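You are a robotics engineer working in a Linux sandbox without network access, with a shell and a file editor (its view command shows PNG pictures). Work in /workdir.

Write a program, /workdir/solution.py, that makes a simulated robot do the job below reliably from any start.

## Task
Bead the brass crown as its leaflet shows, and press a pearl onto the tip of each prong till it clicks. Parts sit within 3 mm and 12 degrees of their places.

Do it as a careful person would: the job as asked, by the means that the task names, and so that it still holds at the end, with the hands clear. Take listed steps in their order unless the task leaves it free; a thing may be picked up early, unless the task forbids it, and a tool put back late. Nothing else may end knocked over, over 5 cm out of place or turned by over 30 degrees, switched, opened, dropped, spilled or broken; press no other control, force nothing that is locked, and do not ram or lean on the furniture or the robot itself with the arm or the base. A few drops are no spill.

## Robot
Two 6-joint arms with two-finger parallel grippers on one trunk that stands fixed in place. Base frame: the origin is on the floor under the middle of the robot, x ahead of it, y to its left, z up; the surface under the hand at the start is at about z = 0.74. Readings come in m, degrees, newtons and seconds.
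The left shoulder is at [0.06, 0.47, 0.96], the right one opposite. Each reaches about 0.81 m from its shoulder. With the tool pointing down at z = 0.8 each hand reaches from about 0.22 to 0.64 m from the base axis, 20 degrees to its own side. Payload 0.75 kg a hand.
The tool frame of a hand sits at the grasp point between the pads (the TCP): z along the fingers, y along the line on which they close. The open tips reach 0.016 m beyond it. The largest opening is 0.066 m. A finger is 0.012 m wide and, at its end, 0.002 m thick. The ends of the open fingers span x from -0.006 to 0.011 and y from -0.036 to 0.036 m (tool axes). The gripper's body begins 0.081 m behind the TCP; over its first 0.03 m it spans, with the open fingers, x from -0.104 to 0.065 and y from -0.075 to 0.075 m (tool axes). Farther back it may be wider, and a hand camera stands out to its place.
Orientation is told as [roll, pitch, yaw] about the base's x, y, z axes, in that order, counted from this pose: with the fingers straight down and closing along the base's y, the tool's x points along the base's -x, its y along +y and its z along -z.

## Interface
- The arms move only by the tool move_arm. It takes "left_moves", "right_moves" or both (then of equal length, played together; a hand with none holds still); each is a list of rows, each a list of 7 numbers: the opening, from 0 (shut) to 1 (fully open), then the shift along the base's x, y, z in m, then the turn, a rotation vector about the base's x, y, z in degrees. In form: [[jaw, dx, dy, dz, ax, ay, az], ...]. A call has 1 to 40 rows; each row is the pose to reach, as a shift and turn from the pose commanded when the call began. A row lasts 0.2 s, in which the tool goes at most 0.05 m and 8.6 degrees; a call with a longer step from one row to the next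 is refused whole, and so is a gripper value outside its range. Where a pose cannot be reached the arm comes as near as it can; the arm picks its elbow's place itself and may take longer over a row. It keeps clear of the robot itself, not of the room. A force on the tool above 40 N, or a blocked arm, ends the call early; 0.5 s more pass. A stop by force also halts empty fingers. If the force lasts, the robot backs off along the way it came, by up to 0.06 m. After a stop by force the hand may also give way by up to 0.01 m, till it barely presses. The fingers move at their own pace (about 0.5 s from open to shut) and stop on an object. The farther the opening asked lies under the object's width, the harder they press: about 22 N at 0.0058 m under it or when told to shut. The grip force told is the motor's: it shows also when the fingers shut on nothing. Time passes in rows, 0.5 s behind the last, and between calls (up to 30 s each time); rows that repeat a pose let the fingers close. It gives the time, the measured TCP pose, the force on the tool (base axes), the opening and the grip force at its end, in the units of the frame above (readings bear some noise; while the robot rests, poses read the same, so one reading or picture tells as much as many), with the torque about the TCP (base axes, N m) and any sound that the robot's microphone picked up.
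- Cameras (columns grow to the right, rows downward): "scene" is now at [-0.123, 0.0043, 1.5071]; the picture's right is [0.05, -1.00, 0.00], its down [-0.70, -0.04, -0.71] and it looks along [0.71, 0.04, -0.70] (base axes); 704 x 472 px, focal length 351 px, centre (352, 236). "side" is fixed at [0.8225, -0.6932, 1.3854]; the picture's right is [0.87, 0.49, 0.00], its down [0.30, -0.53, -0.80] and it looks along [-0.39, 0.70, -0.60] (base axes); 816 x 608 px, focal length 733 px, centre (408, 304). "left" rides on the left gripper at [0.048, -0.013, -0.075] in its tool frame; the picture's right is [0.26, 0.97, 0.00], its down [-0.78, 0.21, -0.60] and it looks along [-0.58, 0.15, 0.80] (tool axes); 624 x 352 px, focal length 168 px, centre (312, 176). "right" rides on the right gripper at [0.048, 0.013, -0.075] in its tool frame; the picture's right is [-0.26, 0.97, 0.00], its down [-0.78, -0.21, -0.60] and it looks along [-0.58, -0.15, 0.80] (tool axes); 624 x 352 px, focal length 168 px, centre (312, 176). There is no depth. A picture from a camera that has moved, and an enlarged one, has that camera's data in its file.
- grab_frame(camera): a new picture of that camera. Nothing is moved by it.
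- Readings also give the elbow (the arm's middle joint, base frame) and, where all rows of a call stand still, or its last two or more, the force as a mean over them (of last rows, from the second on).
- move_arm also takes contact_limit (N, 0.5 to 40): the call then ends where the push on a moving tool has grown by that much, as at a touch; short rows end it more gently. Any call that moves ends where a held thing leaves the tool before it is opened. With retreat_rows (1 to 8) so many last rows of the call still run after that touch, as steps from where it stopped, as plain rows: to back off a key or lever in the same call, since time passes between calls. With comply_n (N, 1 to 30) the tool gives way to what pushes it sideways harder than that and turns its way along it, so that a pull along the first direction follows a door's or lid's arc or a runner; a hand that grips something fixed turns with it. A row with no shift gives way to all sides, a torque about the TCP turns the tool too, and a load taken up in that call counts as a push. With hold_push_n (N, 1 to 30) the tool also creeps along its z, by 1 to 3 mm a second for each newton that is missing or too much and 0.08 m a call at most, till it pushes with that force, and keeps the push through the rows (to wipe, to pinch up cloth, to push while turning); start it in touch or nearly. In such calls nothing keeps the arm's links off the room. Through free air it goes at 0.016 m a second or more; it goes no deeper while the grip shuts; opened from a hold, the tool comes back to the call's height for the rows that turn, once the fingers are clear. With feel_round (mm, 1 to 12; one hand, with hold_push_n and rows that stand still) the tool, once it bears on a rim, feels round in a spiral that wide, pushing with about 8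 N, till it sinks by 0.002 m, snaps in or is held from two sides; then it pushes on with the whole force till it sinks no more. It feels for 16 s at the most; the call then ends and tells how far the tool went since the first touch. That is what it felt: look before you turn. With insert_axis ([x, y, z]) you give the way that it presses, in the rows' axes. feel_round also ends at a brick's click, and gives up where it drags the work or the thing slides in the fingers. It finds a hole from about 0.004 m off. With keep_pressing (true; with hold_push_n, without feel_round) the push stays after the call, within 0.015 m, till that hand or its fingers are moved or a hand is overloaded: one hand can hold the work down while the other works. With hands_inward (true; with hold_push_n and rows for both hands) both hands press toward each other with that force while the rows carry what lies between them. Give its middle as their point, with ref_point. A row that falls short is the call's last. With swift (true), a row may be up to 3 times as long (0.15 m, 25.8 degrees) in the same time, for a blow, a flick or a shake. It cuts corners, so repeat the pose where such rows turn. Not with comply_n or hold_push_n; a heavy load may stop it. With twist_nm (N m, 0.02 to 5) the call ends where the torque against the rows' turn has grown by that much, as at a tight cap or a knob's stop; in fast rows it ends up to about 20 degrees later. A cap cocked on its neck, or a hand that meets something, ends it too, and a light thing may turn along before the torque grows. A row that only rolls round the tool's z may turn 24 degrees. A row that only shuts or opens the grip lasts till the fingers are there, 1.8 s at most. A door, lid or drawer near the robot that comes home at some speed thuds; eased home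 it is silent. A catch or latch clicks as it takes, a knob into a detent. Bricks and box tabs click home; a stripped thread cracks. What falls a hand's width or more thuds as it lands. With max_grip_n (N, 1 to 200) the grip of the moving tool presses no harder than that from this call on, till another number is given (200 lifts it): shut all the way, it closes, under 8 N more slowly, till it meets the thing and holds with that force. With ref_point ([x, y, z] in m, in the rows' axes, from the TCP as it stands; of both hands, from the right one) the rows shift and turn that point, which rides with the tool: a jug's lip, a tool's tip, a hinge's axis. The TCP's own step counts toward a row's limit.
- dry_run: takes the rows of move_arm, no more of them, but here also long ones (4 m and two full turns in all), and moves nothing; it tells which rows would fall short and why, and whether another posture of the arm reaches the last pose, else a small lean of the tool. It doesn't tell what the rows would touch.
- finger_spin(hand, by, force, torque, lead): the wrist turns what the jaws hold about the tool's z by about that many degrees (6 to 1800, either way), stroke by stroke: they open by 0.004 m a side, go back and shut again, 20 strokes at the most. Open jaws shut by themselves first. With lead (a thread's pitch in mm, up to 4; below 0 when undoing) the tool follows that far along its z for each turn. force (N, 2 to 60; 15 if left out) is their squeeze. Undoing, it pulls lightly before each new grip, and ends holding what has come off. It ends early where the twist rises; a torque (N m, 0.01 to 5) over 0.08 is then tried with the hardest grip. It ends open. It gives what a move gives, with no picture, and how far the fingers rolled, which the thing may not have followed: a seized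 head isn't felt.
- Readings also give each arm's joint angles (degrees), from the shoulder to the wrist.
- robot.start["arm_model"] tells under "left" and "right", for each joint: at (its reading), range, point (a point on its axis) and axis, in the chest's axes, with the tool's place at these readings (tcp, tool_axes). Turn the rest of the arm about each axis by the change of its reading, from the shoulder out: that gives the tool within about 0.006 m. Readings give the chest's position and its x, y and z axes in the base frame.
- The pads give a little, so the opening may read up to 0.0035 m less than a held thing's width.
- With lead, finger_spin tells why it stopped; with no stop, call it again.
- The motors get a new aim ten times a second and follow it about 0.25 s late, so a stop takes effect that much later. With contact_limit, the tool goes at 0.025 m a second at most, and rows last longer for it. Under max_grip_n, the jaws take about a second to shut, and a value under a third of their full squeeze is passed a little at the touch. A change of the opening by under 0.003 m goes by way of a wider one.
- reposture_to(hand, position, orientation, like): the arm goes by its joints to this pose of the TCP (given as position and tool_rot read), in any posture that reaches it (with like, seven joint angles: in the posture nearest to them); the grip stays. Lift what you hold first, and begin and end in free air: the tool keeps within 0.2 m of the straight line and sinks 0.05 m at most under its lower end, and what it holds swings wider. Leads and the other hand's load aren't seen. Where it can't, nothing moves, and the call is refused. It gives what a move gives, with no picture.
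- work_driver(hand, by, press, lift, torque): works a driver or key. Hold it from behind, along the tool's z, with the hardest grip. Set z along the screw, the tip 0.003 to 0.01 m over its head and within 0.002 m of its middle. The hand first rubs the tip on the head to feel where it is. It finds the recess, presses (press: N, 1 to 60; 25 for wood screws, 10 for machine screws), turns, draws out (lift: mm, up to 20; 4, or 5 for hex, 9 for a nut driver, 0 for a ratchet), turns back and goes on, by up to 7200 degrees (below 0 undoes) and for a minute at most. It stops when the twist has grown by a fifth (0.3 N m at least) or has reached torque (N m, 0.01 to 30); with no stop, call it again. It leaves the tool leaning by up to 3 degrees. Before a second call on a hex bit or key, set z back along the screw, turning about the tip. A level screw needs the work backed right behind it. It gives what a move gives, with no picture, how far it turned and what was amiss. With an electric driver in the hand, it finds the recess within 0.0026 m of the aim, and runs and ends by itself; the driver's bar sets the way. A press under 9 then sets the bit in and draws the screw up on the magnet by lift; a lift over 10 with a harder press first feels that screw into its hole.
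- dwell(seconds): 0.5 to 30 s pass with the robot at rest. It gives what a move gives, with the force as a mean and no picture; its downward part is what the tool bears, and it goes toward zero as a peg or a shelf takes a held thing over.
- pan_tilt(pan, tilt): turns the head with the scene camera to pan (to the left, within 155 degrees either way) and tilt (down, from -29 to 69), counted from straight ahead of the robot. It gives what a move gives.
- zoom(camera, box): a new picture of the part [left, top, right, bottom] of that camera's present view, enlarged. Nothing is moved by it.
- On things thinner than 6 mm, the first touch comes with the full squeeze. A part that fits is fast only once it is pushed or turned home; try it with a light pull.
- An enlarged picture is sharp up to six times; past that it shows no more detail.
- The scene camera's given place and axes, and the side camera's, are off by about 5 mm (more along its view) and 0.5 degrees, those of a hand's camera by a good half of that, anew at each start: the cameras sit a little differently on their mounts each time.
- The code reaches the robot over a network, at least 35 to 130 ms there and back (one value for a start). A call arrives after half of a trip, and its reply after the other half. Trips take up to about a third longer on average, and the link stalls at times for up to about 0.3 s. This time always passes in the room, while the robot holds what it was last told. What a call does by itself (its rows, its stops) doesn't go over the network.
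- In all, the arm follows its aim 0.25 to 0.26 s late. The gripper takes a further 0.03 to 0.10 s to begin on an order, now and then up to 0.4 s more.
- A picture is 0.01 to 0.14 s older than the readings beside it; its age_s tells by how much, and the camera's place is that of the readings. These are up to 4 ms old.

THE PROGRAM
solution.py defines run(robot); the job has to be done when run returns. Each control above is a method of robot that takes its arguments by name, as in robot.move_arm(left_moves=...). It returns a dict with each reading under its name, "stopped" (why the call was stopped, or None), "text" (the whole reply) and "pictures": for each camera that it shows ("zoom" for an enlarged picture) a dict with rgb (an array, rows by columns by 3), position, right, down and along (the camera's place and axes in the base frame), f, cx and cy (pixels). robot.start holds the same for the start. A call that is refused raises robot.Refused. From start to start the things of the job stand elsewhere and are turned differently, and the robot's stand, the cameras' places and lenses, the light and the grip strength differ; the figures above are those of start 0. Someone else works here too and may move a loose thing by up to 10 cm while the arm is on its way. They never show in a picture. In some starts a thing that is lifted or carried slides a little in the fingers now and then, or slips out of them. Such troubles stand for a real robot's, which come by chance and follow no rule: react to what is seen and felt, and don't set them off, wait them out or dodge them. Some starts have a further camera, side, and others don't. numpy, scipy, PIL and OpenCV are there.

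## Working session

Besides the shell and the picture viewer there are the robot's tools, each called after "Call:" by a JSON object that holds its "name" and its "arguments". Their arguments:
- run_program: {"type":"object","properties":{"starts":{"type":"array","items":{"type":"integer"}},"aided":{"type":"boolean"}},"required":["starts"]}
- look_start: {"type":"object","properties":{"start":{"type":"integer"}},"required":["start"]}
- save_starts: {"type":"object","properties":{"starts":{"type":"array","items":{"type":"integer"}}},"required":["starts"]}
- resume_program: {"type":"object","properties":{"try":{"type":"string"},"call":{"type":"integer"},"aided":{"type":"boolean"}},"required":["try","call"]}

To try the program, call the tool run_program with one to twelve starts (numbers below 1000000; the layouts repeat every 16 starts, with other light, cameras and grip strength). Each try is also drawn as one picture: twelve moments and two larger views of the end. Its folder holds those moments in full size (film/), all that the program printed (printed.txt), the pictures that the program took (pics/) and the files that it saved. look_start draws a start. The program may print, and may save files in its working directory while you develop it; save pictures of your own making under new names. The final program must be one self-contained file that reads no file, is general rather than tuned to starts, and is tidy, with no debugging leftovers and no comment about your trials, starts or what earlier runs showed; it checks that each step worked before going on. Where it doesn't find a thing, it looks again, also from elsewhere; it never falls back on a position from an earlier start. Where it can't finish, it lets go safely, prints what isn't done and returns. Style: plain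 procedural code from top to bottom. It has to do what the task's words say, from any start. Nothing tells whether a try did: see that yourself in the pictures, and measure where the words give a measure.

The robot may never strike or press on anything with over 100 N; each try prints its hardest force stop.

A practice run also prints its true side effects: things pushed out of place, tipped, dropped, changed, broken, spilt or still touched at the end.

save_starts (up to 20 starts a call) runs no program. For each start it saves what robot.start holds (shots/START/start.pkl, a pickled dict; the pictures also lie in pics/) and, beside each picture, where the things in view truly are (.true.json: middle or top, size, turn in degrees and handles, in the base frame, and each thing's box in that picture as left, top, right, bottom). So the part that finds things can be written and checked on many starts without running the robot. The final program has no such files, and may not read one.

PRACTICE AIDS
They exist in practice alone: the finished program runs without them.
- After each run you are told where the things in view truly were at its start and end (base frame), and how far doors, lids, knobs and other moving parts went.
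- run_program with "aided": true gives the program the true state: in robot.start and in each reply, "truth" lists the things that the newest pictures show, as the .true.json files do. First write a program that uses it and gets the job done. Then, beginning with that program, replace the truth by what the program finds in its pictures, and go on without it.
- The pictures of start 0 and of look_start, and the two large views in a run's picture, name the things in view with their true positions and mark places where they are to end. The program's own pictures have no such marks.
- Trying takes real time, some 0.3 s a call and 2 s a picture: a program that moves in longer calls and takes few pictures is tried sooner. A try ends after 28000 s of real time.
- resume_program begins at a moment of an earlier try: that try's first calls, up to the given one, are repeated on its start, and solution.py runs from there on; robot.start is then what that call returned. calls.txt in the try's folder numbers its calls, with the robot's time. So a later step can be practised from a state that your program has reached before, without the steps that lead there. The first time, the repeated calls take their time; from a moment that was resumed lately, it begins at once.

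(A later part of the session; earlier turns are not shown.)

```bash
cd /workdir && cat src/p4_survey.py src/p5_plan.py
```

```text
# ---------------------------------------------------------------- surveying the table

def from_above(views, colour, height):
    """How much each millimetre of a level plane over the table looks like a colour."""
    x, y = np.meshgrid(GRID_X, GRID_Y, indexing="ij")
    likeness = np.zeros(x.shape, np.float32)
    for view in views:
        pixels = project(view, np.dstack([x, y, np.full(x.shape, TABLE + height)]))
        shown = np.all((pixels > 0) & (pixels < view["hidden"].shape[::-1]), axis=-1)
        likeness = np.maximum(likeness, sample(view["maps"][colour], pixels) * shown)
    return likeness


def tray_ring(inset, spacing):
    """Points around a tray, so far inside its outer edge."""
    corners = (TRAY_HALF - inset) * np.array([[1, 1, 0], [-1, 1, 0], [-1, -1, 0], [1, -1, 0], [1, 1, 0]])
    return np.vstack([np.linspace(a, b, int(np.linalg.norm(b - a) / spacing), endpoint=False)
                      for a, b in zip(corners, corners[1:])])


def find_trays(cell, views):
    """The poses of the trays to the left and right of the crown, by their wooden rims."""
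    levels = [(cv2.GaussianBlur(from_above(views, "wood", height), (0, 0), 1), tray_ring(inset, 0.008))
              for height, inset in ((0.002, 0.001), (0.011, 0.0015), (0.011, 0.0065))]
    trays = {}
    for name, side in SIDES.items():
        best = np.array([cell["stand"][0], cell["stand"][1] + 0.25 * side, 0])
        for step, counts in ((0.004, (15, 20, 5)), (0.0007, (6, 6, 5))):
            guesses = best + np.array(list(itertools.product(*[range(-n, n + 1) for n in counts]))) * step * [1, 1, 9]
            x, y, yaw = guesses.T[..., None]
            scores = 0
            for wood, ring in levels:
                rows = x + ring[:, 0] * np.cos(yaw) - ring[:, 1] * np.sin(yaw) - GRID_X[0]
                columns = y + ring[:, 0] * np.sin(yaw) + ring[:, 1] * np.cos(yaw) - GRID_Y[0]
                scores = scores + sample(wood, 1000 * np.dstack([columns, rows]) + 0.5).mean(1) / len(levels)
            best = guesses[scores.argmax()]
        note("trays", best=scores.max())  #dbg
        if scores.max() > 0.45:
            trays[name] = turn(2, best[2]), np.r_[best[:2], TABLE]
    return trays


def floor_at(cell, point):
    """The height of what a part would stand on here."""
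    if np.linalg.norm((point - cell["stand"])[:2]) < STAND_RADIUS:
        return TABLE + STAND_HEIGHT
    for axes, middle in cell["trays"].values():
        if np.all(np.abs((point - middle) @ axes)[:2] < TRAY_HALF[:2]):
            return TABLE + TRAY_FLOOR
    return TABLE


def blobs(view, kind):
    """Pixels at which a round patch of a part's colour and size stands out from its ground."""
    height, width = view["hidden"].shape
    size = 1000 * part_radius(kind) * pixels_per_mm(view, onto_level(view, np.array([width, height]) / 2, TABLE))
    likeness = 4 * np.log(view["maps"][kind] + 1) if kind == "pearl" else view["maps"][kind]
    soft = cv2.GaussianBlur(likeness, (0, 0), 0.2 * size)
    steps = [np.rint(1.6 * size * turn(2, angle)[:2, 0]).astype(int) for angle in np.radians(np.arange(0, 360, 30))]
    around = np.sort([np.roll(soft, step, (0, 1)) for step in steps], axis=0)[-3]
    contrast = cv2.GaussianBlur(likeness, (0, 0), 0.45 * size) - around
    peaks = (contrast == cv2.dilate(contrast, np.ones((15, 15)))) & (contrast > (0.08 if kind == "pearl" else 0.3))
    return np.argwhere(peaks)[np.argsort(-contrast[peaks])][:40, ::-1] + 0.5


def find_parts(cell, views):
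    """The loose parts that these pictures of the head show."""
    found = []
    for view, kind in itertools.product(views, PROFILES):
        half = UP * part_height(kind) / 2
        for pixel in blobs(view, kind):
            guess = onto_level(view, pixel, TABLE + 0.003 + half[2])
            if not (0.22 < guess[0] < cell["stand"][0] + 0.165 and abs(guess[1]) < 0.6):
                continue
            level = floor_at(cell, guess) + half[2]
            pose, share = fit_part(view, kind, (np.eye(3), onto_level(view, pixel, level) - half), (3, 1))
            pixel = project(view, pose[1] + half)
            middle = onto_level(view, pixel, level)
            size = np.linalg.norm(middle - view["eye"]) / np.linalg.norm(pose[1] + half - view["eye"])
            inner = pixel + np.array([[[0, 0], [3, 3], [-3, 3], [3, -3], [-3, -3], [0, 5], [5, 0], [-5, 0]]])
            score = share * np.median(sample(view["maps"]["white" if kind == "pearl" else kind], inner))
            score -= abs(np.log(size))
            if score > 0.37 and not on_crown(cell, view, middle):
                found.append(dict(kind=kind, foot=middle - half, score=score, failed=[]))
    parts = []
    for part in sorted(found, key=lambda part: -part["score"]):
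        if all(np.linalg.norm(part["foot"] - other["foot"]) > 0.012 for other in parts):
            parts.append(part)
    return parts


def on_crown(cell, view, point):
    """Whether a point lies on the line of sight to one of the parts that are already threaded."""
    return any(np.linalg.norm(np.cross(foot + UP * part_height(kind) / 2 - point, unit(point - view["eye"]))) < 0.007
               for kind, foot in threaded(cell, cell["crown"]))


def threaded(cell, crown):
    """The kind and the foot of every part on the prongs."""
    return [(kind, seat(crown, prong, stack[:k])) for prong, stack in enumerate(cell["stacks"])
            for k, kind in enumerate(stack)]


def seat(crown, prong, stack):
    return crown[1] + crown[0] @ (CUPS[prong] + UP * sum(part_height(kind) - 0.0003 for kind in stack))


def prong_tip(crown, prong):
    return crown[1] + crown[0] @ (CUPS[prong] + UP * PRONG_LENGTHS[prong])


def posts(points, radius, top):
    """Obstacles are upright cylinders: rows of x, y, radius and the height of the top."""
    points = np.reshape(points, (-1, 3))
    return np.column_stack([points[:, :2], np.full(len(points), radius), np.broadcast_to(top, len(points))])


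def find_furniture(cell, views):
    """The trays, the cloth pouches, the crown's stand and the leaflet behind it, as obstacles."""
    pieces = [posts(cell["stand"], STAND_RADIUS, TABLE + STAND_HEIGHT)]
    for name, (axes, middle) in cell["trays"].items():
        pieces.append(posts(tray_ring(0.004, 0.004) @ axes.T + middle, 0.0042, TABLE + TRAY_RIM))
        pieces.append(posts(np.array(TRAY_PINS[name]) @ axes.T + middle, 0.0005, TABLE + TRAY_FLOOR + 0.004))
    cloth = np.maximum(from_above(views, "teal", 0.003), from_above(views, "purple", 0.003)) > 0.5
    rows, columns = 8 * np.argwhere(cv2.erode(cloth.astype(np.uint8), np.ones((7, 7)))[::8, ::8]).T
    behind = GRID_X[rows] > cell["stand"][0] + 0.09
    pieces.append(posts(np.c_[GRID_X[rows], GRID_Y[columns], 0 * rows][behind], 0.005, TABLE + 0.025))
    for height, across in itertools.product(np.arange(0.03, 0.25, 0.04), np.arange(-0.26, 0.27, 0.02)):
        pieces.append(posts(cell["stand"] + [0.16 + 0.4 * height, across, 0], 0.015, TABLE + height))
    return np.vstack(pieces)


def survey(cell):
    """With both arms out of the way, map the table from the head."""
    for arm in cell["arms"].values():
        rest(cell, arm)
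    views = [snap(cell, "scene", list(itertools.product((0.28, 0.78), (y - 0.2, y + 0.2), [TABLE])), 0)
             for y in (0.38, 0, -0.38)]
    cell["trays"] = find_trays(cell, views)
    cell["furniture"] = find_furniture(cell, views)
    cell["parts"] = find_parts(cell, views)
    print("survey", [(p["kind"], (p["foot"] * 1000).round().tolist()) for p in cell["parts"]])  #dbg
    note("survey", parts=[dict(p) for p in cell["parts"]], trays=cell["trays"], furniture=cell["furniture"], crown=cell["crown"], stand=cell["stand"])  #dbg


# ---------------------------------------------------------------- choosing grips and paths

def obstacles(cell, but_part=None, but_prong=None):
    """All that a hand must keep clear of, without the part or the prong that it works on."""
    crown = cell["crown"]
    angles = np.radians(np.arange(0, 360, 3))
    band = crown[1] + RING * np.c_[np.cos(angles), np.sin(angles), 0 * angles]
    pieces = [cell["furniture"], posts(band, 0.002, crown[1][2] - 0.003)]
    things = [(part["kind"], part["foot"]) for part in cell["parts"] if part is not but_part]
    for prong, stack in enumerate(cell["stacks"]):
        if prong != but_prong:
            tip = prong_tip(crown, prong)
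            pieces += [posts(tip, 0.0012, tip[2]), posts(tip, 0.006, crown[1][2])]
            things += [(kind, seat(crown, prong, stack[:k])) for k, kind in enumerate(stack)]
    for kind, foot in things:
        for width, height in ((1, 0.75), (0.75, 1)):
            pieces.append(posts(foot, width * part_radius(kind), foot[2] + height * part_height(kind)))
    return np.vstack(pieces)


def hand_points(gaps):
    """Points on the edges of a hand, from its toe and in its axes, with the fingers at these gaps."""
    depths = np.array([0, 2, 4, 7, 10, 14, 19, 25, 32, 40, 52, 66, 80]) / 1000
    edges = [np.c_[np.interp(depths, (0, 0.04, 0.08), xs), np.interp(depths, (0, 0.04, 0.08), ys), -depths]
             for xs, ys in FINGER_EDGES]
    finger = np.vstack(edges + [[[-0.003, 0.0015, 0], [-0.0065, 0.0015, 0]]])
    fingers = [(finger + [0, gap / 2, 0]) * [1, side, 1] for gap in gaps for side in (1, -1)]
    body = [(x, y, z) for x, half, z in BODY_EDGES for y in np.linspace(-half, half, int(half / 0.006) + 1)]
    return np.vstack(fingers + [body])


def clearance(toe, axes, points, walls):
    """The least room that a hand has; its far parts need more, as their place is less sure."""
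    placed = toe + points @ axes.T
    doubt = 0.06 * np.linalg.norm(points, axis=1)
    room = np.min((placed[:, 2] - TABLE - doubt)[doubt > 0.004])
    low = placed[:, 2] - doubt < walls[:, 3].max(initial=0) + 0.02
    near = np.all((walls[:, :2] + walls[:, 2:3] + 0.02 > placed[:, :2].min(0))
                  & (walls[:, :2] - walls[:, 2:3] - 0.02 < placed[:, :2].max(0)), axis=1)
    placed, doubt, walls = placed[low], doubt[low], walls[near]
    aside = np.hypot(placed[:, :1] - walls[:, 0], placed[:, 1:2] - walls[:, 1]) - walls[:, 2]
    above = placed[:, 2:] - walls[:, 3]
    gaps = np.hypot(aside.clip(0), above.clip(0)) + np.maximum(aside, above).clip(max=0)
    return min(room, np.min(gaps - doubt[:, None], initial=1))


def grip_offset(kind, heading, tilt):
    """From a part's foot to the toe, so that its waist lies well within the fingertips."""
    back = (part_height(kind) / 2 - 0.0012) * np.tan(np.radians(45 - tilt))
    return 0.0012 * UP - back * turn(2, np.radians(heading))[:, 0]


def best_grip(arm, kind, foot, tilt, walls, spares, failed=()):
    """The heading and the opening at which a leaning hand has the most room around a part."""
    best = dict(cost=np.inf)
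    walls = walls[walls[:, 3] > foot[2] + 0.002] if foot[2] < TABLE + CUP_HEIGHT - 0.01 else walls
    for offset, spare in itertools.product(sorted(range(-80, 81, 8), key=abs), spares):
        heading = bearing(arm, foot) + offset
        cost = (offset / 28)**2 + 350 * (spares[0] - spare)
        cost += sum(12 * np.exp(-((heading - other) / 15)**2) for name, other in failed if name == arm["name"])
        if cost >= best["cost"]:
            continue
        axes, toe = leaning(heading, tilt), foot + grip_offset(kind, heading, tilt)
        beyond = 0.012 * unit((foot - shoulder(arm)) * [1, 1, 0])
        if any(posture(arm, toe + beyond + UP * height, axes) is None for height in (0, 0.05)):
            continue
        width = 2 * part_radius(kind)
        points = hand_points((width, width + spare, width + 2 * spare))
        sight = np.linspace(axes.T @ (foot + 0.005 * UP - toe), arm["eye"] - arm["toe"], 20)[2:10]
        room = clearance(toe, axes, np.vstack([points, sight]), walls)
        cost += 0.5 * max(0, 4.5 - 1000 * room)**2
        if cost < best["cost"]:
            best = dict(cost=cost, arm=arm, heading=heading, tilt=tilt, gap=width + 2 * spare, room=room)
    return best


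def cheapest(options):
    return min(options, key=lambda option: option["cost"], default=dict(cost=np.inf))


def pick_grips(cell, arm, part, tilts):
    walls = obstacles(cell, but_part=part)
    return [best_grip(arm, part["kind"], part["foot"], tilt, walls, (0.008, 0.005, 0.003), part["failed"])
            for tilt in tilts]


def plan_relay(cell, part, taker):
    """How to move a part to a free spot from which an arm can take it to the crown."""
    kind, walls, options = part["kind"], obstacles(cell, but_part=part), []
    spots = [np.array([x, y, TABLE]) for x in np.arange(0.31, 0.46, 0.035) for y in np.arange(-0.35, 0.36, 0.035)]
    spots = [spot for spot in spots if np.min(np.linalg.norm(walls[:, :2] - spot[:2], axis=1) - walls[:, 2]) > 0.035]
    for giver in cell["arms"].values():
        grips = [dict(grip, cost=grip["cost"] + ((grip["tilt"] - 30) / 12)**2)
                 for grip in pick_grips(cell, giver, part, TABLE_TILTS) if grip["cost"] < np.inf]
        take = cheapest(grips)
        if take["cost"] == np.inf:
            continue
        for spot in sorted(spots, key=lambda spot: np.linalg.norm(spot - part["foot"])):
            cost = take["cost"] + 6 * np.linalg.norm(spot - part["foot"])
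            if cost < cheapest(options)["cost"]:
                leave = best_grip(giver, kind, spot, take["tilt"], walls, (0.005,))
                retake = best_grip(taker, kind, spot, CROWN_TILTS[1], walls, (0.008,))
                options.append(dict(cost=cost + leave["cost"] + retake["cost"], part=part, take=take, leave=leave, goal=spot))
    return cheapest(options)


def plan_next(cell, wanted):
    """The easiest next move toward filling these prongs: straight onto one, or to a free spot."""
    direct, takers, takes = [], {}, {}
    for (prong, kind), arm in itertools.product(wanted.items(), cell["arms"].values()):
        goal, walls = seat(cell["crown"], prong, cell["stacks"][prong]) + 0.002 * UP, obstacles(cell, but_prong=prong)
        leaves = [best_grip(arm, kind, goal, tilt, walls, (0.004, 0.002)) for tilt in CROWN_TILTS]
        if cheapest(leaves)["cost"] < takers.get(prong, (np.inf,))[0]:
            takers[prong] = cheapest(leaves)["cost"], arm
        for index, part in enumerate(cell["parts"]):
            if part["kind"] != kind or cheapest(leaves)["cost"] == np.inf:
                continue
            if (index, arm["name"]) not in takes:
                takes[index, arm["name"]] = pick_grips(cell, arm, part, CROWN_TILTS)
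            for take, leave, tilt in zip(takes[index, arm["name"]], leaves, CROWN_TILTS):
                cost = take["cost"] + leave["cost"] + ((tilt - 38) / 6)**2
                order = 2 * (arm is not cell["busy"]) - 4 * arm["side"] * part["foot"][1] - 0.5 * (prong == 3)
                direct.append(dict(cost=cost + order, effort=cost, part=part, take=take, leave=leave, prong=prong))
    easy = cheapest(option for option in direct if option["effort"] < 7)
    if easy["cost"] < np.inf:
        return easy
    relays = []
    for part in cell["parts"]:
        needy = [takers[prong] for prong in takers if wanted[prong] == part["kind"]]
        if needy and part.get("relayed", 0) < 2:
            effort, taker = min(needy, key=lambda need: need[0])
            relay = plan_relay(cell, part, taker)
            relays.append(dict(relay, cost=relay["cost"] + effort + 4))
    return cheapest([dict(option, cost=option["effort"]) for option in direct] + relays)


def travel(cell, arm, goal, jaw=None):
    """Go to a posture over a path that is no higher than it needs to be."""
    for other in cell["arms"].values():
        if other is not arm and other is cell["busy"]:
            rest(cell, other)
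    cell["busy"] = arm
    ends = arm["now"], goal
    heights = [hand_pose(arm, end)[0][2] for end in ends]
    points, walls = hand_points((arm["gap"], FULL_GAP * (jaw or 0))), obstacles(cell)
    for height in np.arange(TABLE + 0.04, TABLE + 0.15, 0.01):
        start, end = (shifted(arm, joints, UP * max(0, height - z)) for joints, z in zip(ends, heights))
        if all(clearance(*hand_pose(arm, joints), points, walls) > 0.014 for joints in stretch(arm, start, end, 0.012)):
            break
    note("travel", height=height)  #dbg
    path = [start] * int(height > heights[0]) + [end] + [goal] * int(height > heights[1])
    return move(cell, arm, path, jaw)


def rest(cell, arm):
    if arm is cell["busy"]:
        travel(cell, arm, rest_posture(arm))
        cell["busy"] = None
```

```bash
cd /workdir && cat expC.py src/dev.py build.py tools.py t14.py t9.py
```

```text
def tr(cell,kind,p):
    T=[t for t in cell['robot'].truth or [] if t['name'].split()[0]==kind]
    if not T: return None
    t=min(T,key=lambda t:np.linalg.norm(np.array(t['centre'])-p));return t['centre'],t['tilt'],t['foot_top_z']
def find_part(cell, arm, kind, foot, reach, turn_=0.5):
    view = snap(cell, arm["name"], foot + UP*part_height(kind)/2, reach + part_radius(kind)+.004)
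    hide_hand(view, arm)
    pose, _ = slide(view, part_outline, kind, (np.eye(3), foot), reach)
    pose, good, seen = fit(view, part_outline, kind, pose, turn_)
    toe,ax=hand_pose(arm,arm['now'])
    note('partfit',kind=kind,pose=pose,good=good,seen=seen)
    print('  see',kind,good,seen,'d',(pose[1]-foot)*1000,'rel',hand_directions(arm)@(pose[1]-toe)*1000,'tilt',np.degrees(np.arccos(pose[0][2,2])).round(1),tr(cell,kind,foot))
    return pose if good > 0.5*seen else None
def at(arm,z): return shifted(arm,arm['now'],UP*(z-hand_pose(arm,arm['now'])[0][2]))
def line(arm,shift,n=3): return [shifted(arm,arm['now'],shift*(k+1)/n) for k in range(n)]
def glide(cell,arm,shift,pace=.004,jaw=None):
    n=int(np.linalg.norm(shift)/pace)+1
    path=[arm['now']]+line(arm,shift,n)
    way=np.sign(path[-1]-path[0])*(np.abs(path[-1]-path[0])>.02)
    return play(cell,arm,[q+lead(arm,q,way) for q in path+path[-1:]],jaw)
def pick(cell,arm,kind,foot,tilt):
    p=foot+UP*.04;q=posture(arm,p,leaning(bearing(arm,p),tilt))
    move(cell,arm,[at(arm,.88),shifted(arm,q,UP*(.88-p[2])),q],.5)
    s=find_part(cell,arm,kind,foot,.022)
    if s is None: return None
    foot=s[1]
    move(cell,arm,[shifted(arm,arm['now'],foot+UP*.03-hand_pose(arm,arm['now'])[0]),shifted(arm,arm['now'],foot+UP*.005-hand_pose(arm,arm['now'])[0])],pace=.012)
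    s=find_part(cell,arm,kind,foot,.005)
    if s is None: return None
    foot=s[1]
    settle(cell,arm,foot+UP*.0015,hand_directions(arm),(.001,.0005,.0008))
    toe,ax=hand_pose(arm,arm['now']);print('  before grip',hand_directions(arm)@(foot-toe)*1000)
    set_jaw(cell,arm,0,4)
    print('  gap',arm['gap'],cell['reply'][arm['name']+'_grip_force'],tr(cell,kind,foot))
    up=ax.T@UP
    glide(cell,arm,UP*.03)
    toe,ax=hand_pose(arm,arm['now'])
    s=find_part(cell,arm,kind,toe-UP*.0015,.005)
    return None if s is None else ax.T@(s[1]-toe)
def crown_view(cell,arm,kind,held,crown,reach):
    toe,ax=hand_pose(arm,arm['now'])
    view=snap(cell,arm['name'],np.vstack([crown[1]+CUPS@crown[0].T-UP*.01,toe]),.015)
    hide_hand(view,arm)
    pose,good,seen=fit(view,part_outline,kind,(np.eye(3),toe+ax@held),.5)
    hide(view,part_body(kind)+pose[1])
    for k,kd,z in cell['placed']: hide(view,part_body(kd)*1.1+crown[1]+crown[0]@CUPS[k]+UP*z)
    c=find_crown(view,crown,reach)
    print('  crown',None if c is None else ((c[1]-crown[1])*1000,np.degrees(spin_between(cell['crown'][0],c[0]))),'held',good,seen,hand_directions(arm)@(pose[1]-toe-ax@held)*1000)
    return c,pose[1]
def place(cell,arm,kind,held,k,tilt,off):
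    crown=cell['crown'];tip=crown[1]+crown[0]@CUPS[k]+UP*PRONG_LENGTHS[k]
    p=tip+UP*.012;q=posture(arm,p,leaning(bearing(arm,p),tilt))
    move(cell,arm,[at(arm,.88),shifted(arm,q,UP*(.88-p[2])),q])
    crown,b=crown_view(cell,arm,kind,held,crown,.012)
    if crown is None: return
    tip=crown[1]+crown[0]@(CUPS[k]+UP*PRONG_LENGTHS[k])
    toe,ax=hand_pose(arm,arm['now'])
    s=find_part(cell,arm,kind,toe+ax@held,.005)
    if s is not None: held=ax.T@(s[1]-toe)
    D=hand_directions(arm)
    settle(cell,arm,tip+UP*.003-ax@held+D.T@off,D,(.0005,.0005,.0012))
    toe,ax=hand_pose(arm,arm['now']);print('  aligned',D@(toe+ax@held-tip)*1000,tr(cell,kind,tip))
    glide(cell,arm,-UP*.008,.002)
    toe,ax=hand_pose(arm,arm['now']);print('  down',D@(toe+ax@held-tip)*1000,cell['reply'][arm['name']+'_force'],tr(cell,kind,tip))
    c,b=crown_view(cell,arm,kind,held,crown,.004)
    if c is not None: print('  seen',D@(b-c[1]-c[0]@(CUPS[k]+UP*PRONG_LENGTHS[k]))*1000)
    z=sum(part_height(kd) for kk,kd,_ in cell['placed'] if kk==k)
    if kind=='pearl':
        for j in range(5):
            arm_way=np.array([0,1,0,0,0,0.])
            play(cell,arm,[arm['aim']+arm_way*.25*i for i in (1,2,2)])
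            toe,ax=hand_pose(arm,arm['now']);r=cell['reply'];print('  press',D@(toe+ax@held-tip)*1000,r[arm['name']+'_force'],tr(cell,kind,tip),{a:r[a] for a in r if 'sound' in a or 'hear' in a},[l for l in r['text'].split('\n') if 'click' in l])
    else:
        toe,ax=hand_pose(arm,arm['now'])
        glide(cell,arm,UP*(tip[2]-PRONG_LENGTHS[k]+z+.002-(toe+ax@held)[2]),.003)
        toe,ax=hand_pose(arm,arm['now']);print('  low',D@(toe+ax@held-tip)*1000,cell['reply'][arm['name']+'_force'],tr(cell,kind,tip))
        cell['placed'].append((k,kind,z))
    set_jaw(cell,arm,(2*part_radius(kind)+.007)/FULL_GAP,4)
    print('  released',tr(cell,kind,tip))
    move(cell,arm,[shifted(arm,arm['now'],-ax[:,2]*.02+UP*.01)],pace=.008)
    snap(cell,arm['name'],tip-UP*.01,.03);print('  end',tr(cell,kind,tip))
def run(robot):
    cell=dict(robot=robot,arms={n:new_arm(robot.start,n) for n in SIDES},placed=[])
    take_readings(cell,robot.start)
    for arm in cell['arms'].values():
        anchor(cell,arm,posture(arm,np.array([.33,.3*arm['side'],.93]),leaning(-25*arm['side'],15)));calibrate_fingers(cell,arm);move(cell,arm,[rest_posture(arm)])
    aim_head(cell);truth=robot.truth;note('truth',truth=truth)
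    print(calibrate_head(cell),cell['crown'][1]);c=cell['crown'][1]
    for arm in cell['arms'].values():
        print(calibrate_hand(cell,arm),arm['toe']-TOE)
        todo=[3,2,1,0] if arm['side']>0 else [4,5,6]
        kinds=('blue','green','red','yellow') if arm['side']>0 else ('pearl',)
        for t in truth:
            kind=t['name'].split()[0];p=np.array(t['centre']);p[2]=t['foot_top_z'][0]
            if kind not in kinds or not todo or np.linalg.norm((p-c)[:2])<.135 or p[0]>.63 or p[1]*arm['side']<0: continue
            if min(np.linalg.norm(np.array(u['centre'])-t['centre']) for u in truth if u is not t)<.042: continue
            k=todo[0];tip=c+CUPS[k]+UP*.01
            tilt=next((a for a in range(38,60,2) if posture(arm,tip+.015*unit(tip-shoulder(arm)),leaning(bearing(arm,tip),a)) is not None),None)
            if posture(arm,p,leaning(bearing(arm,p),tilt)) is None: continue
            print(arm['name'],kind,p,'prong',k,'tilt',tilt,'call',robot.n)
            held=pick(cell,arm,kind,p,tilt)
            if held is None: set_jaw(cell,arm,.5);continue
            place(cell,arm,kind,held,todo.pop(0),tilt,np.zeros(3))
        move(cell,arm,[at(arm,.89),rest_posture(arm)])
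    snap(cell,'scene',c,.1)
import pickle as _pk, time as _tm, traceback as _tb
_LOG = []
def note(tag, **kw): _LOG.append(dict(tag=tag, **kw))
class _W:
    def __init__(s, r): s._r = r; s.start = r.start; s.Refused = r.Refused; s.n = 0; s.truth = r.start.get('truth')
    def __getattr__(s, k):
        f = getattr(s._r, k)
        def g(**kw):
            t = _tm.time(); r = f(**kw); s.n += 1
            if r.get('truth') is not None: s.truth = r['truth']
            d = {a: b for a, b in r.items() if a != 'pictures'}
            d['pictures'] = {a: {x: y for x, y in b.items() if x != 'rgb'} for a, b in (r.get('pictures') or {}).items()}
            _LOG.append(dict(tag='call', n=s.n, name=k, kw=kw, r=d, wall=_tm.time() - t))
            return r
        return g
_run = run
def run(robot):
    np.set_printoptions(suppress=True, precision=4, linewidth=200)
    t = _tm.time()
    try: _run(_W(robot))
    except Exception: print(_tb.format_exc())
    finally: _pk.dump(_LOG, open('log.pkl', 'wb')); print('wall %.0f cpu %.0f' % (_tm.time() - t, _tm.process_time()))
import sys,glob
# usage: build.py dev|final [extra body]
mode=sys.argv[1]
s=''.join(open(f).read() for f in sorted(glob.glob('/workdir/src/p*.py')))
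if mode=='final':
    s=''.join(l for l in s.splitlines(True) if '#dbg' not in l)
    s=s.rstrip('\n')+'\n'
else:
    for f in sys.argv[2:]: s+='\n'+open(f).read()
    if mode=='dev': s+='\n'+open('/workdir/src/dev.py').read()
    else: s+='\ndef note(*a,**k): pass\n'
open('/workdir/'+('lib.py' if mode=='lib' else 'solution.py'),'w').write(s)
from lib import *
import pickle,json
from mont import mont
np.set_printoptions(suppress=True,precision=4,linewidth=200)
def load(f): return pickle.load(open(f if f.endswith('.pkl') else f'/workdir/runs/{f}/log.pkl','rb'))
def old(p): return prepared(dict(rgb=p['rgb'],f=p['f'],centre=np.array([p['cx'],p['cy']]),eye=np.array(p['position']),axes=picture_axes(p)))
def draw(view,im=None,k=2):
    if im is None: im=cv2.resize(view['rgb'][...,::-1],None,fx=k,fy=k,interpolation=cv2.INTER_CUBIC)
    d=view.pop('fit',None)
    if d:
        for p in d['pixels']:
            if np.abs(p).max()<5000: cv2.circle(im,tuple((p*k).astype(int)),1,(255,0,0),-1)
        for p,g in zip(d['edges'],d['good']): cv2.circle(im,tuple((p*k).astype(int)),1,(255,0,255) if g else (0,0,0),-1)
    return im
A=['008_start0']+[f'009_start{k}' for k in range(1,9)]+[f'010_start{k}' for k in range(9,16)]
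def snaps(L): return [e for e in L if e['tag']=='snap']
from tools import *
import time,lib,sys
D=pickle.load(open('tiles.pkl','rb'))
def mk(n): return dict(name=n,side=SIDES[n],toe=TOE,twist=np.eye(3),eye=np.array([.048,-.013*SIDES[n],-.075]))
for d in D:
    if len(sys.argv)>1 and d['r'].split('start')[1] not in sys.argv[1:]: continue
    t0=time.time()
    V=[prepared(dict(v)) for v in d['views']];cell=dict(crown=(np.eye(3),d['crown']),stand=d['crown'],stacks=[[] for _ in range(7)],busy=None,arms={n:mk(n) for n in SIDES})
    cell['trays']=find_trays(cell,V);cell['furniture']=find_furniture(cell,V);cell['parts']=find_parts(cell,V);t1=time.time()
    from collections import Counter
    print(d['r'],dict(Counter(p['kind'] for p in cell['parts'])),len(cell['trays']),round(t1-t0,1));out=[];rel=0
    for step in STEPS:
        while wanted:={k:v for k,v in step.items() if len(cell['stacks'][k])<sum(k in s for s in STEPS[:STEPS.index(step)+1])}:
            m=plan_next(cell,wanted)
            if m['cost']==np.inf: print('   STUCK',wanted);break
            a,b=m['take'],m['leave'];p=m['part'];cell['busy']=a['arm']
            s='%s %s %s t%d h%+d gap%.0f room %.1f -> %s h%+d room %.1f'%(a['arm']['name'][0],p['kind'],(p['foot']*1000).round()[:2],a['tilt'],a['heading']-bearing(a['arm'],p['foot']),1000*(a['gap']/2-part_radius(p['kind'])),a['room']*1000,m.get('prong',(m.get('goal',0*UP)*1000).round()[:2]),b['heading']-bearing(b['arm'],m['goal'] if 'goal' in m else prong_tip(cell['crown'],m['prong'])),b['room']*1000)
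            if min(a['room'],b['room'])<.0022 or len(sys.argv)>1: print('    ',s)
            if 'prong' in m: cell['stacks'][m['prong']].append(p['kind']);cell['parts']=[q for q in cell['parts'] if q is not p]
            else: p['foot']=m['goal'];p['relayed']=p.get('relayed',0)+1;rel+=1
    print('   relays',rel,'time',round(time.time()-t1,1))
from tools import *
import sys
L=load(sys.argv[1]);a,b=int(sys.argv[2]),int(sys.argv[3]);n=0
arm=None
for e in L:
    if e['tag']=='call': n=e['n']
    if e['tag']=='snap' and e['arm']: arm=e['arm']
    if not a<=n<=b: continue
    if e['tag']=='call': r=e['r'];print(n,e['name'],'t',r.get('time'),'wall %.1f'%e['wall'],r.get('stopped'),r.get('heard'),[r.get(h+'_force') for h in SIDES])
    if e['tag']=='play': print('    aim',e['aims'][-1].round(2),'now',e['now'].round(2),'rows',len(e['aims']))
    if e['tag']=='settle': print('    settle',(e['error']*1000).round(2))
```

View /workdir/start0/pics/000_side.png

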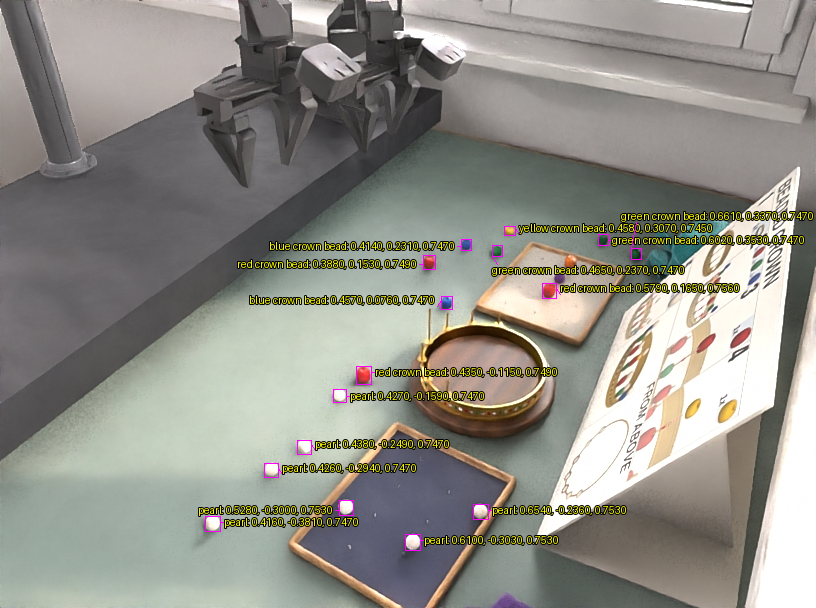

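```bash
cd /workdir && python3 build.py lib && (timeout 560 python3 t14.py 2>&1 | cut -c1-150) ; ls runs; ls runs/013_start0
```

```text
002_start0
003_start0
004_start0
005_start0
005_start1
005_start13
005_start6
006_start0
006_start2
006_start3
006_start5
007_start0
007_start3
007_start5
008_start0
009_start1
009_start2
009_start3
009_start4
009_start5
009_start6
009_start7
009_start8
010_start10
010_start11
010_start12
010_start13
010_start14
010_start15
010_start9
011_start0
012_start0
013_start0
013_start4
calls.txt
film
film.png
log.pkl
pics
printed.txt
solution.py
```

```bash
cd /workdir && export OMP_NUM_THREADS=1 OPENBLAS_NUM_THREADS=1 && (nohup python3 -u t14.py 0 1 2 3 4 5 6 7 > t14a.txt 2>&1 &) ; (nohup python3 -u t14.py 8 9 10 11 12 13 14 15 > t14b.txt 2>&1 &); sleep 1; cat runs/013_start0/printed.txt | head -80
```

```text
fingers left 99 119 [-0.0028  0.0042  0.0022]
fingers right 87 120 [ 0.0006 -0.0003 -0.0028]
True [ 0.5685 -0.0551  0.784 ]
True [-0.0042 -0.006  -0.001 ]
left blue [0.414 0.231 0.74 ] prong 3 tilt 38 call 12
  see blue 66 72 d [-1.4956 -6.3991  2.415 ] rel [  3.4967  -8.4552 -36.3745] tilt 0.0 ([0.414, 0.231, 0.747], 0, [0.74, 0.755])
  see blue 36 72 d [-0.9906  0.5294  0.0901] rel [-1.2945  0.7073 -4.5314] tilt 0.2 ([0.414, 0.231, 0.747], 0, [0.74, 0.755])
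left green [0.465 0.237 0.74 ] prong 3 tilt 38 call 17
  see green 49 72 d [-1.0175 -6.3308  2.7999] rel [  2.8459  -6.6426 -36.3852] tilt 0.1 ([0.465, 0.237, 0.747], 0, [0.74, 0.755])
  see green 36 72 d [-1.2648  0.3934  0.1223] rel [-1.2317 -0.0318 -3.9745] tilt 0.4 ([0.465, 0.237, 0.747], 0, [0.74, 0.755])
left red [0.388 0.153 0.74 ] prong 3 tilt 38 call 22
  see red 67 72 d [-2.1983 -5.6738  2.2384] rel [  3.4371  -6.7971 -37.1287] tilt 0.1 ([0.388, 0.153, 0.749], 0, [0.74, 0.759])
  see red 31 72 d [-1.3705  0.4614  0.3456] rel [-1.6275 -0.3283 -4.1456] tilt 0.1 ([0.388, 0.153, 0.749], 0, [0.74, 0.759])
left green [0.602 0.353 0.74 ] prong 3 tilt 38 call 27
  see green 54 72 d [ 0.8391 -7.6212  3.2905] rel [  3.0713  -8.9104 -35.8982] tilt 0.1 ([0.602, 0.353, 0.747], 0, [0.74, 0.755])
  see green 53 72 d [-0.724   0.5848 -0.1754] rel [-0.7504 -1.0064 -5.011 ] tilt 0.2 ([0.602, 0.353, 0.747], 0, [0.74, 0.755])
  before grip [-0.83   -0.1166 -1.0479]
  gap 0.0149 22.2 ([0.602, 0.353, 0.748], 0, [0.74, 0.755])
  see green 27 45 d [ 1.3724 -0.3181 -0.4799] rel [ 1.4072 -0.068  -1.9799] tilt 0.1 ([0.601, 0.353, 0.776], 0, [0.768, 0.783])
  crown (array([-0.112 ,  0.6525, -0.3206]), array([-0.0462,  0.0558,  0.0895])) held 23 38 [-0.3942 -0.0288  0.0318]
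  see green 28 44 d [-2.5091  2.0983  1.6865] rel [-1.7952 -0.6089 -0.2831] tilt 0.1 ([0.494, -0.051, 0.852], 1, [0.844, 0.86])
  aligned [-0.1092 -0.4862  1.9135] ([0.496, -0.052, 0.843], 1, [0.836, 0.851])
  down [ 2.4528 -0.8327  0.6728] [1.2, -2.5, 7.8] ([0.497, -0.055, 0.842], 2, [0.834, 0.85])
  crown (array([ 0.1692, -0.0838, -0.0915]), array([-0.0775,  0.0955,  0.0971])) held 21 41 [ 8.5765  1.2846 -4.7862]
  seen [10.8438  0.3606 -4.0746]
  low [  1.9923  -0.9921 -51.779 ] [0.9, -0.2, 5.4] ([0.497, -0.054, 0.79], 2, [0.782, 0.797])
  released ([0.529, -0.078, 0.774], 90, [0.766, 0.781])
  end ([0.529, -0.078, 0.774], 90, [0.766, 0.781])
left yellow [0.458 0.307 0.74 ] prong 2 tilt 38 call 48
  see yellow 71 72 d [ 0.1881 -8.4094  2.3826] rel [  4.3724  -9.0696 -37.2037] tilt 0.0 ([0.458, 0.307, 0.745], 0, [0.74, 0.751])
  see yellow 64 72 d [-1.0025  0.2742  0.1263] rel [-0.8046  1.2763 -4.6045] tilt 0.7 ([0.458, 0.307, 0.745], 0, [0.74, 0.751])
  before grip [-0.5077 -0.3693 -1.0017]
  gap 0.0158 22.4 ([0.457, 0.306, 0.746], 0, [0.74, 0.751])
  see yellow 30 50 d [ 2.5748 -0.6776 -1.2806] rel [ 2.6406  0.3404 -2.7806] tilt 0.5 ([0.457, 0.307, 0.774], 0, [0.768, 0.779])
  crown (array([-0.5045,  1.5945, -0.2797]), array([-0.1185,  0.0634, -2.9357])) held 30 46 [ 0.3204  0.1938 -0.0657]
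  see yellow 35 47 d [-2.4523  2.0153  1.8598] rel [-0.4717 -0.1375 -0.8965] tilt 0.2 ([0.502, -0.016, 0.824], 0, [0.818, 0.829])
  aligned [0.346  0.216  2.4286] ([0.504, -0.011, 0.817], 2, [0.811, 0.823])
  down [-0.0229  0.5747 -6.9183] [1.9, -1.6, 4.5] ([0.505, -0.011, 0.808], 2, [0.802, 0.814])
  crown (array([ 0.3359, -0.2137, -0.4225]), array([-0.0719,  0.1801, -3.0006])) held 30 44 [ 1.5148 -0.1843 -0.7747]
  seen [ 1.0783  0.1455 -7.436 ]
  low [ -1.0442   0.2787 -26.745 ] [-4.7, 4.5, 5.9] ([0.504, -0.01, 0.788], 2, [0.782, 0.794])
  released ([0.504, -0.01, 0.787], 0, [0.782, 0.793])
  end ([0.504, -0.01, 0.787], 0, [0.782, 0.793])
left red [0.579 0.165 0.746] prong 1 tilt 38 call 72
  see red 63 72 d [ 0.0926 -6.5819  2.867 ] rel [  3.9683  -6.697  -36.5092] tilt 0.0 ([0.579, 0.165, 0.756], 0, [0.746, 0.765])
  see red 35 72 d [-1.4339  0.66   -0.2067] rel [-1.8207  0.8465 -4.3483] tilt 0.5 ([0.579, 0.165, 0.756], 0, [0.746, 0.765])
left blue [0.457 0.076 0.74 ] prong 1 tilt 38 call 77
  see blue 70 72 d [-1.8954 -4.4886  2.4383] rel [  2.6292  -5.0044 -36.1056] tilt 0.1 ([0.457, 0.076, 0.747], 0, [0.74, 0.755])
  see blue 40 72 d [-1.6231  0.7577  0.2022] rel [-2.4703 -1.3622 -4.2297] tilt 0.4 ([0.457, 0.076, 0.747], 0, [0.74, 0.755])
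  before grip [-0.8273  0.2003 -1.5261]
  gap 0.0148 22.7 ([0.457, 0.076, 0.748], 0, [0.74, 0.755])
  see blue 30 44 d [-0.1844 -0.1311  0.1957] rel [-0.0463 -0.2215 -1.3043] tilt 0.1 ([0.456, 0.077, 0.775], 0, [0.768, 0.783])
  crown (array([ 0.1391,  1.2416, -0.0506]), array([-0.0287,  0.0236, -2.9326])) held 29 40 [-0.0704 -0.2797  0.0705]
  see blue 27 45 d [-0.4337  0.0148  0.1423] rel [-0.3542 -0.4648 -1.1704] tilt 0.1 ([0.525, 0.011, 0.821], 2, [0.813, 0.828])
  aligned [0.3987 0.3141 2.8572] ([0.53, 0.013, 0.815], 6, [0.807, 0.823])
  down [2.017  0.3064 0.1677] [-3.6, 2.6, 9.3] ([0.532, 0.012, 0.812], 5, [0.804, 0.821])
  crown (array([ 0.0409, -0.2529, -0.2158]), array([-0.1289, -0.0818, -3.0077])) held 30 40 [ 0.1178 -0.5045 -0.0337]
  seen [ 1.9486 -0.1503  0.5387]
  low [  3.5476   1.4267 -19.3824] [1.7, -1.2, 5.9] ([0.534, 0.012, 0.793], 5, [0.785, 0.801])
  released ([0.564, -0.007, 0.774], 90, [0.763, 0.785])
  end ([0.564, -0.007, 0.774], 90, [0.763, 0.785])
True [ 0.007  -0.0092 -0.0025]
right pearl [ 0.61  -0.303  0.746] prong 4 tilt 38 call 102
  see pearl 72 72 d [ -2.9867 -10.5852   1.1119] rel [ -6.4194  -9.5421 -38.3853] tilt 0.0 ([0.61, -0.303, 0.753], 0, [0.746, 0.759])
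  see pearl 62 72 d [ 0.9753 -0.3265  0.0789] rel [ 0.6832  1.7018 -4.0199] tilt 0.0 ([0.61, -0.303, 0.753], 0, [0.746, 0.759])
  before grip [-0.4838  0.0022 -1.536 ]
  gap 0.0137 22.6 ([0.61, -0.303, 0.753], 1, [0.746, 0.76])
  see pearl 30 45 d [-2.0607 -0.6127  0.11  ] rel [-2.1477 -0.0946 -1.39  ] tilt 0.1 ([0.609, -0.303, 0.782], 1, [0.775, 0.789])
  crown (array([1.1689, 0.2978, 0.2686]), array([ 0.0966, -0.0963,  0.0477])) held 42 43 [ 0.4626  0.1509 -0.1158]
  see pearl 42 45 d [ 0.0783  0.3066 -0.0252] rel [-1.8858  0.035  -1.4137] tilt 0.1 ([0.498, -0.081, 0.826], 2, [0.818, 0.833])
  aligned [0.1763 0.2428 3.3092] ([0.501, -0.08, 0.819], 3, [0.812, 0.826])
  down [-0.1857  0.3932 -5.508 ] [0.4, 1.2, 3.5] ([0.501, -0.08, 0.81], 3, [0.803, 0.818])
  crown (array([ 0.1662, -0.1469, -0.6725]), array([-0.2861,  0.2228, -0.1722])) held 40 41 [ 0.098   0.1661 -0.0561]
  seen [-0.4239  0.4605 -5.499 ]
  press [-0.1961  0.0985 -7.2827] [-0.9, -0.9, 6.8] ([0.501, -0.08, 0.809], 3, [0.801, 0.816]) {'heard': 'snap'} []
  press [ 0.3485 -0.1012 -7.4677] [-8.8, -6.9, 11.4] ([0.501, -0.08, 0.809], 3, [0.801, 0.816]) {} []
  press [ 0.6551 -0.2701 -7.3955] [-9.8, -8.8, 15.4] ([0.501, -0.08, 0.809], 3, [0.801, 0.816]) {} []
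  press [ 0.913  -0.5895 -7.8057] [-9.9, -10.2, 19.0] ([0.501, -0.08, 0.809], 0, [0.802, 0.815]) {} []
  press [ 1.7952 -0.6606 -8.9468] [-8.7, -8.4, 20.7] ([0.502, -0.08, 0.809], 0, [0.802, 0.815]) {} []
  released ([0.502, -0.08, 0.809], 0, [0.802, 0.815])
```

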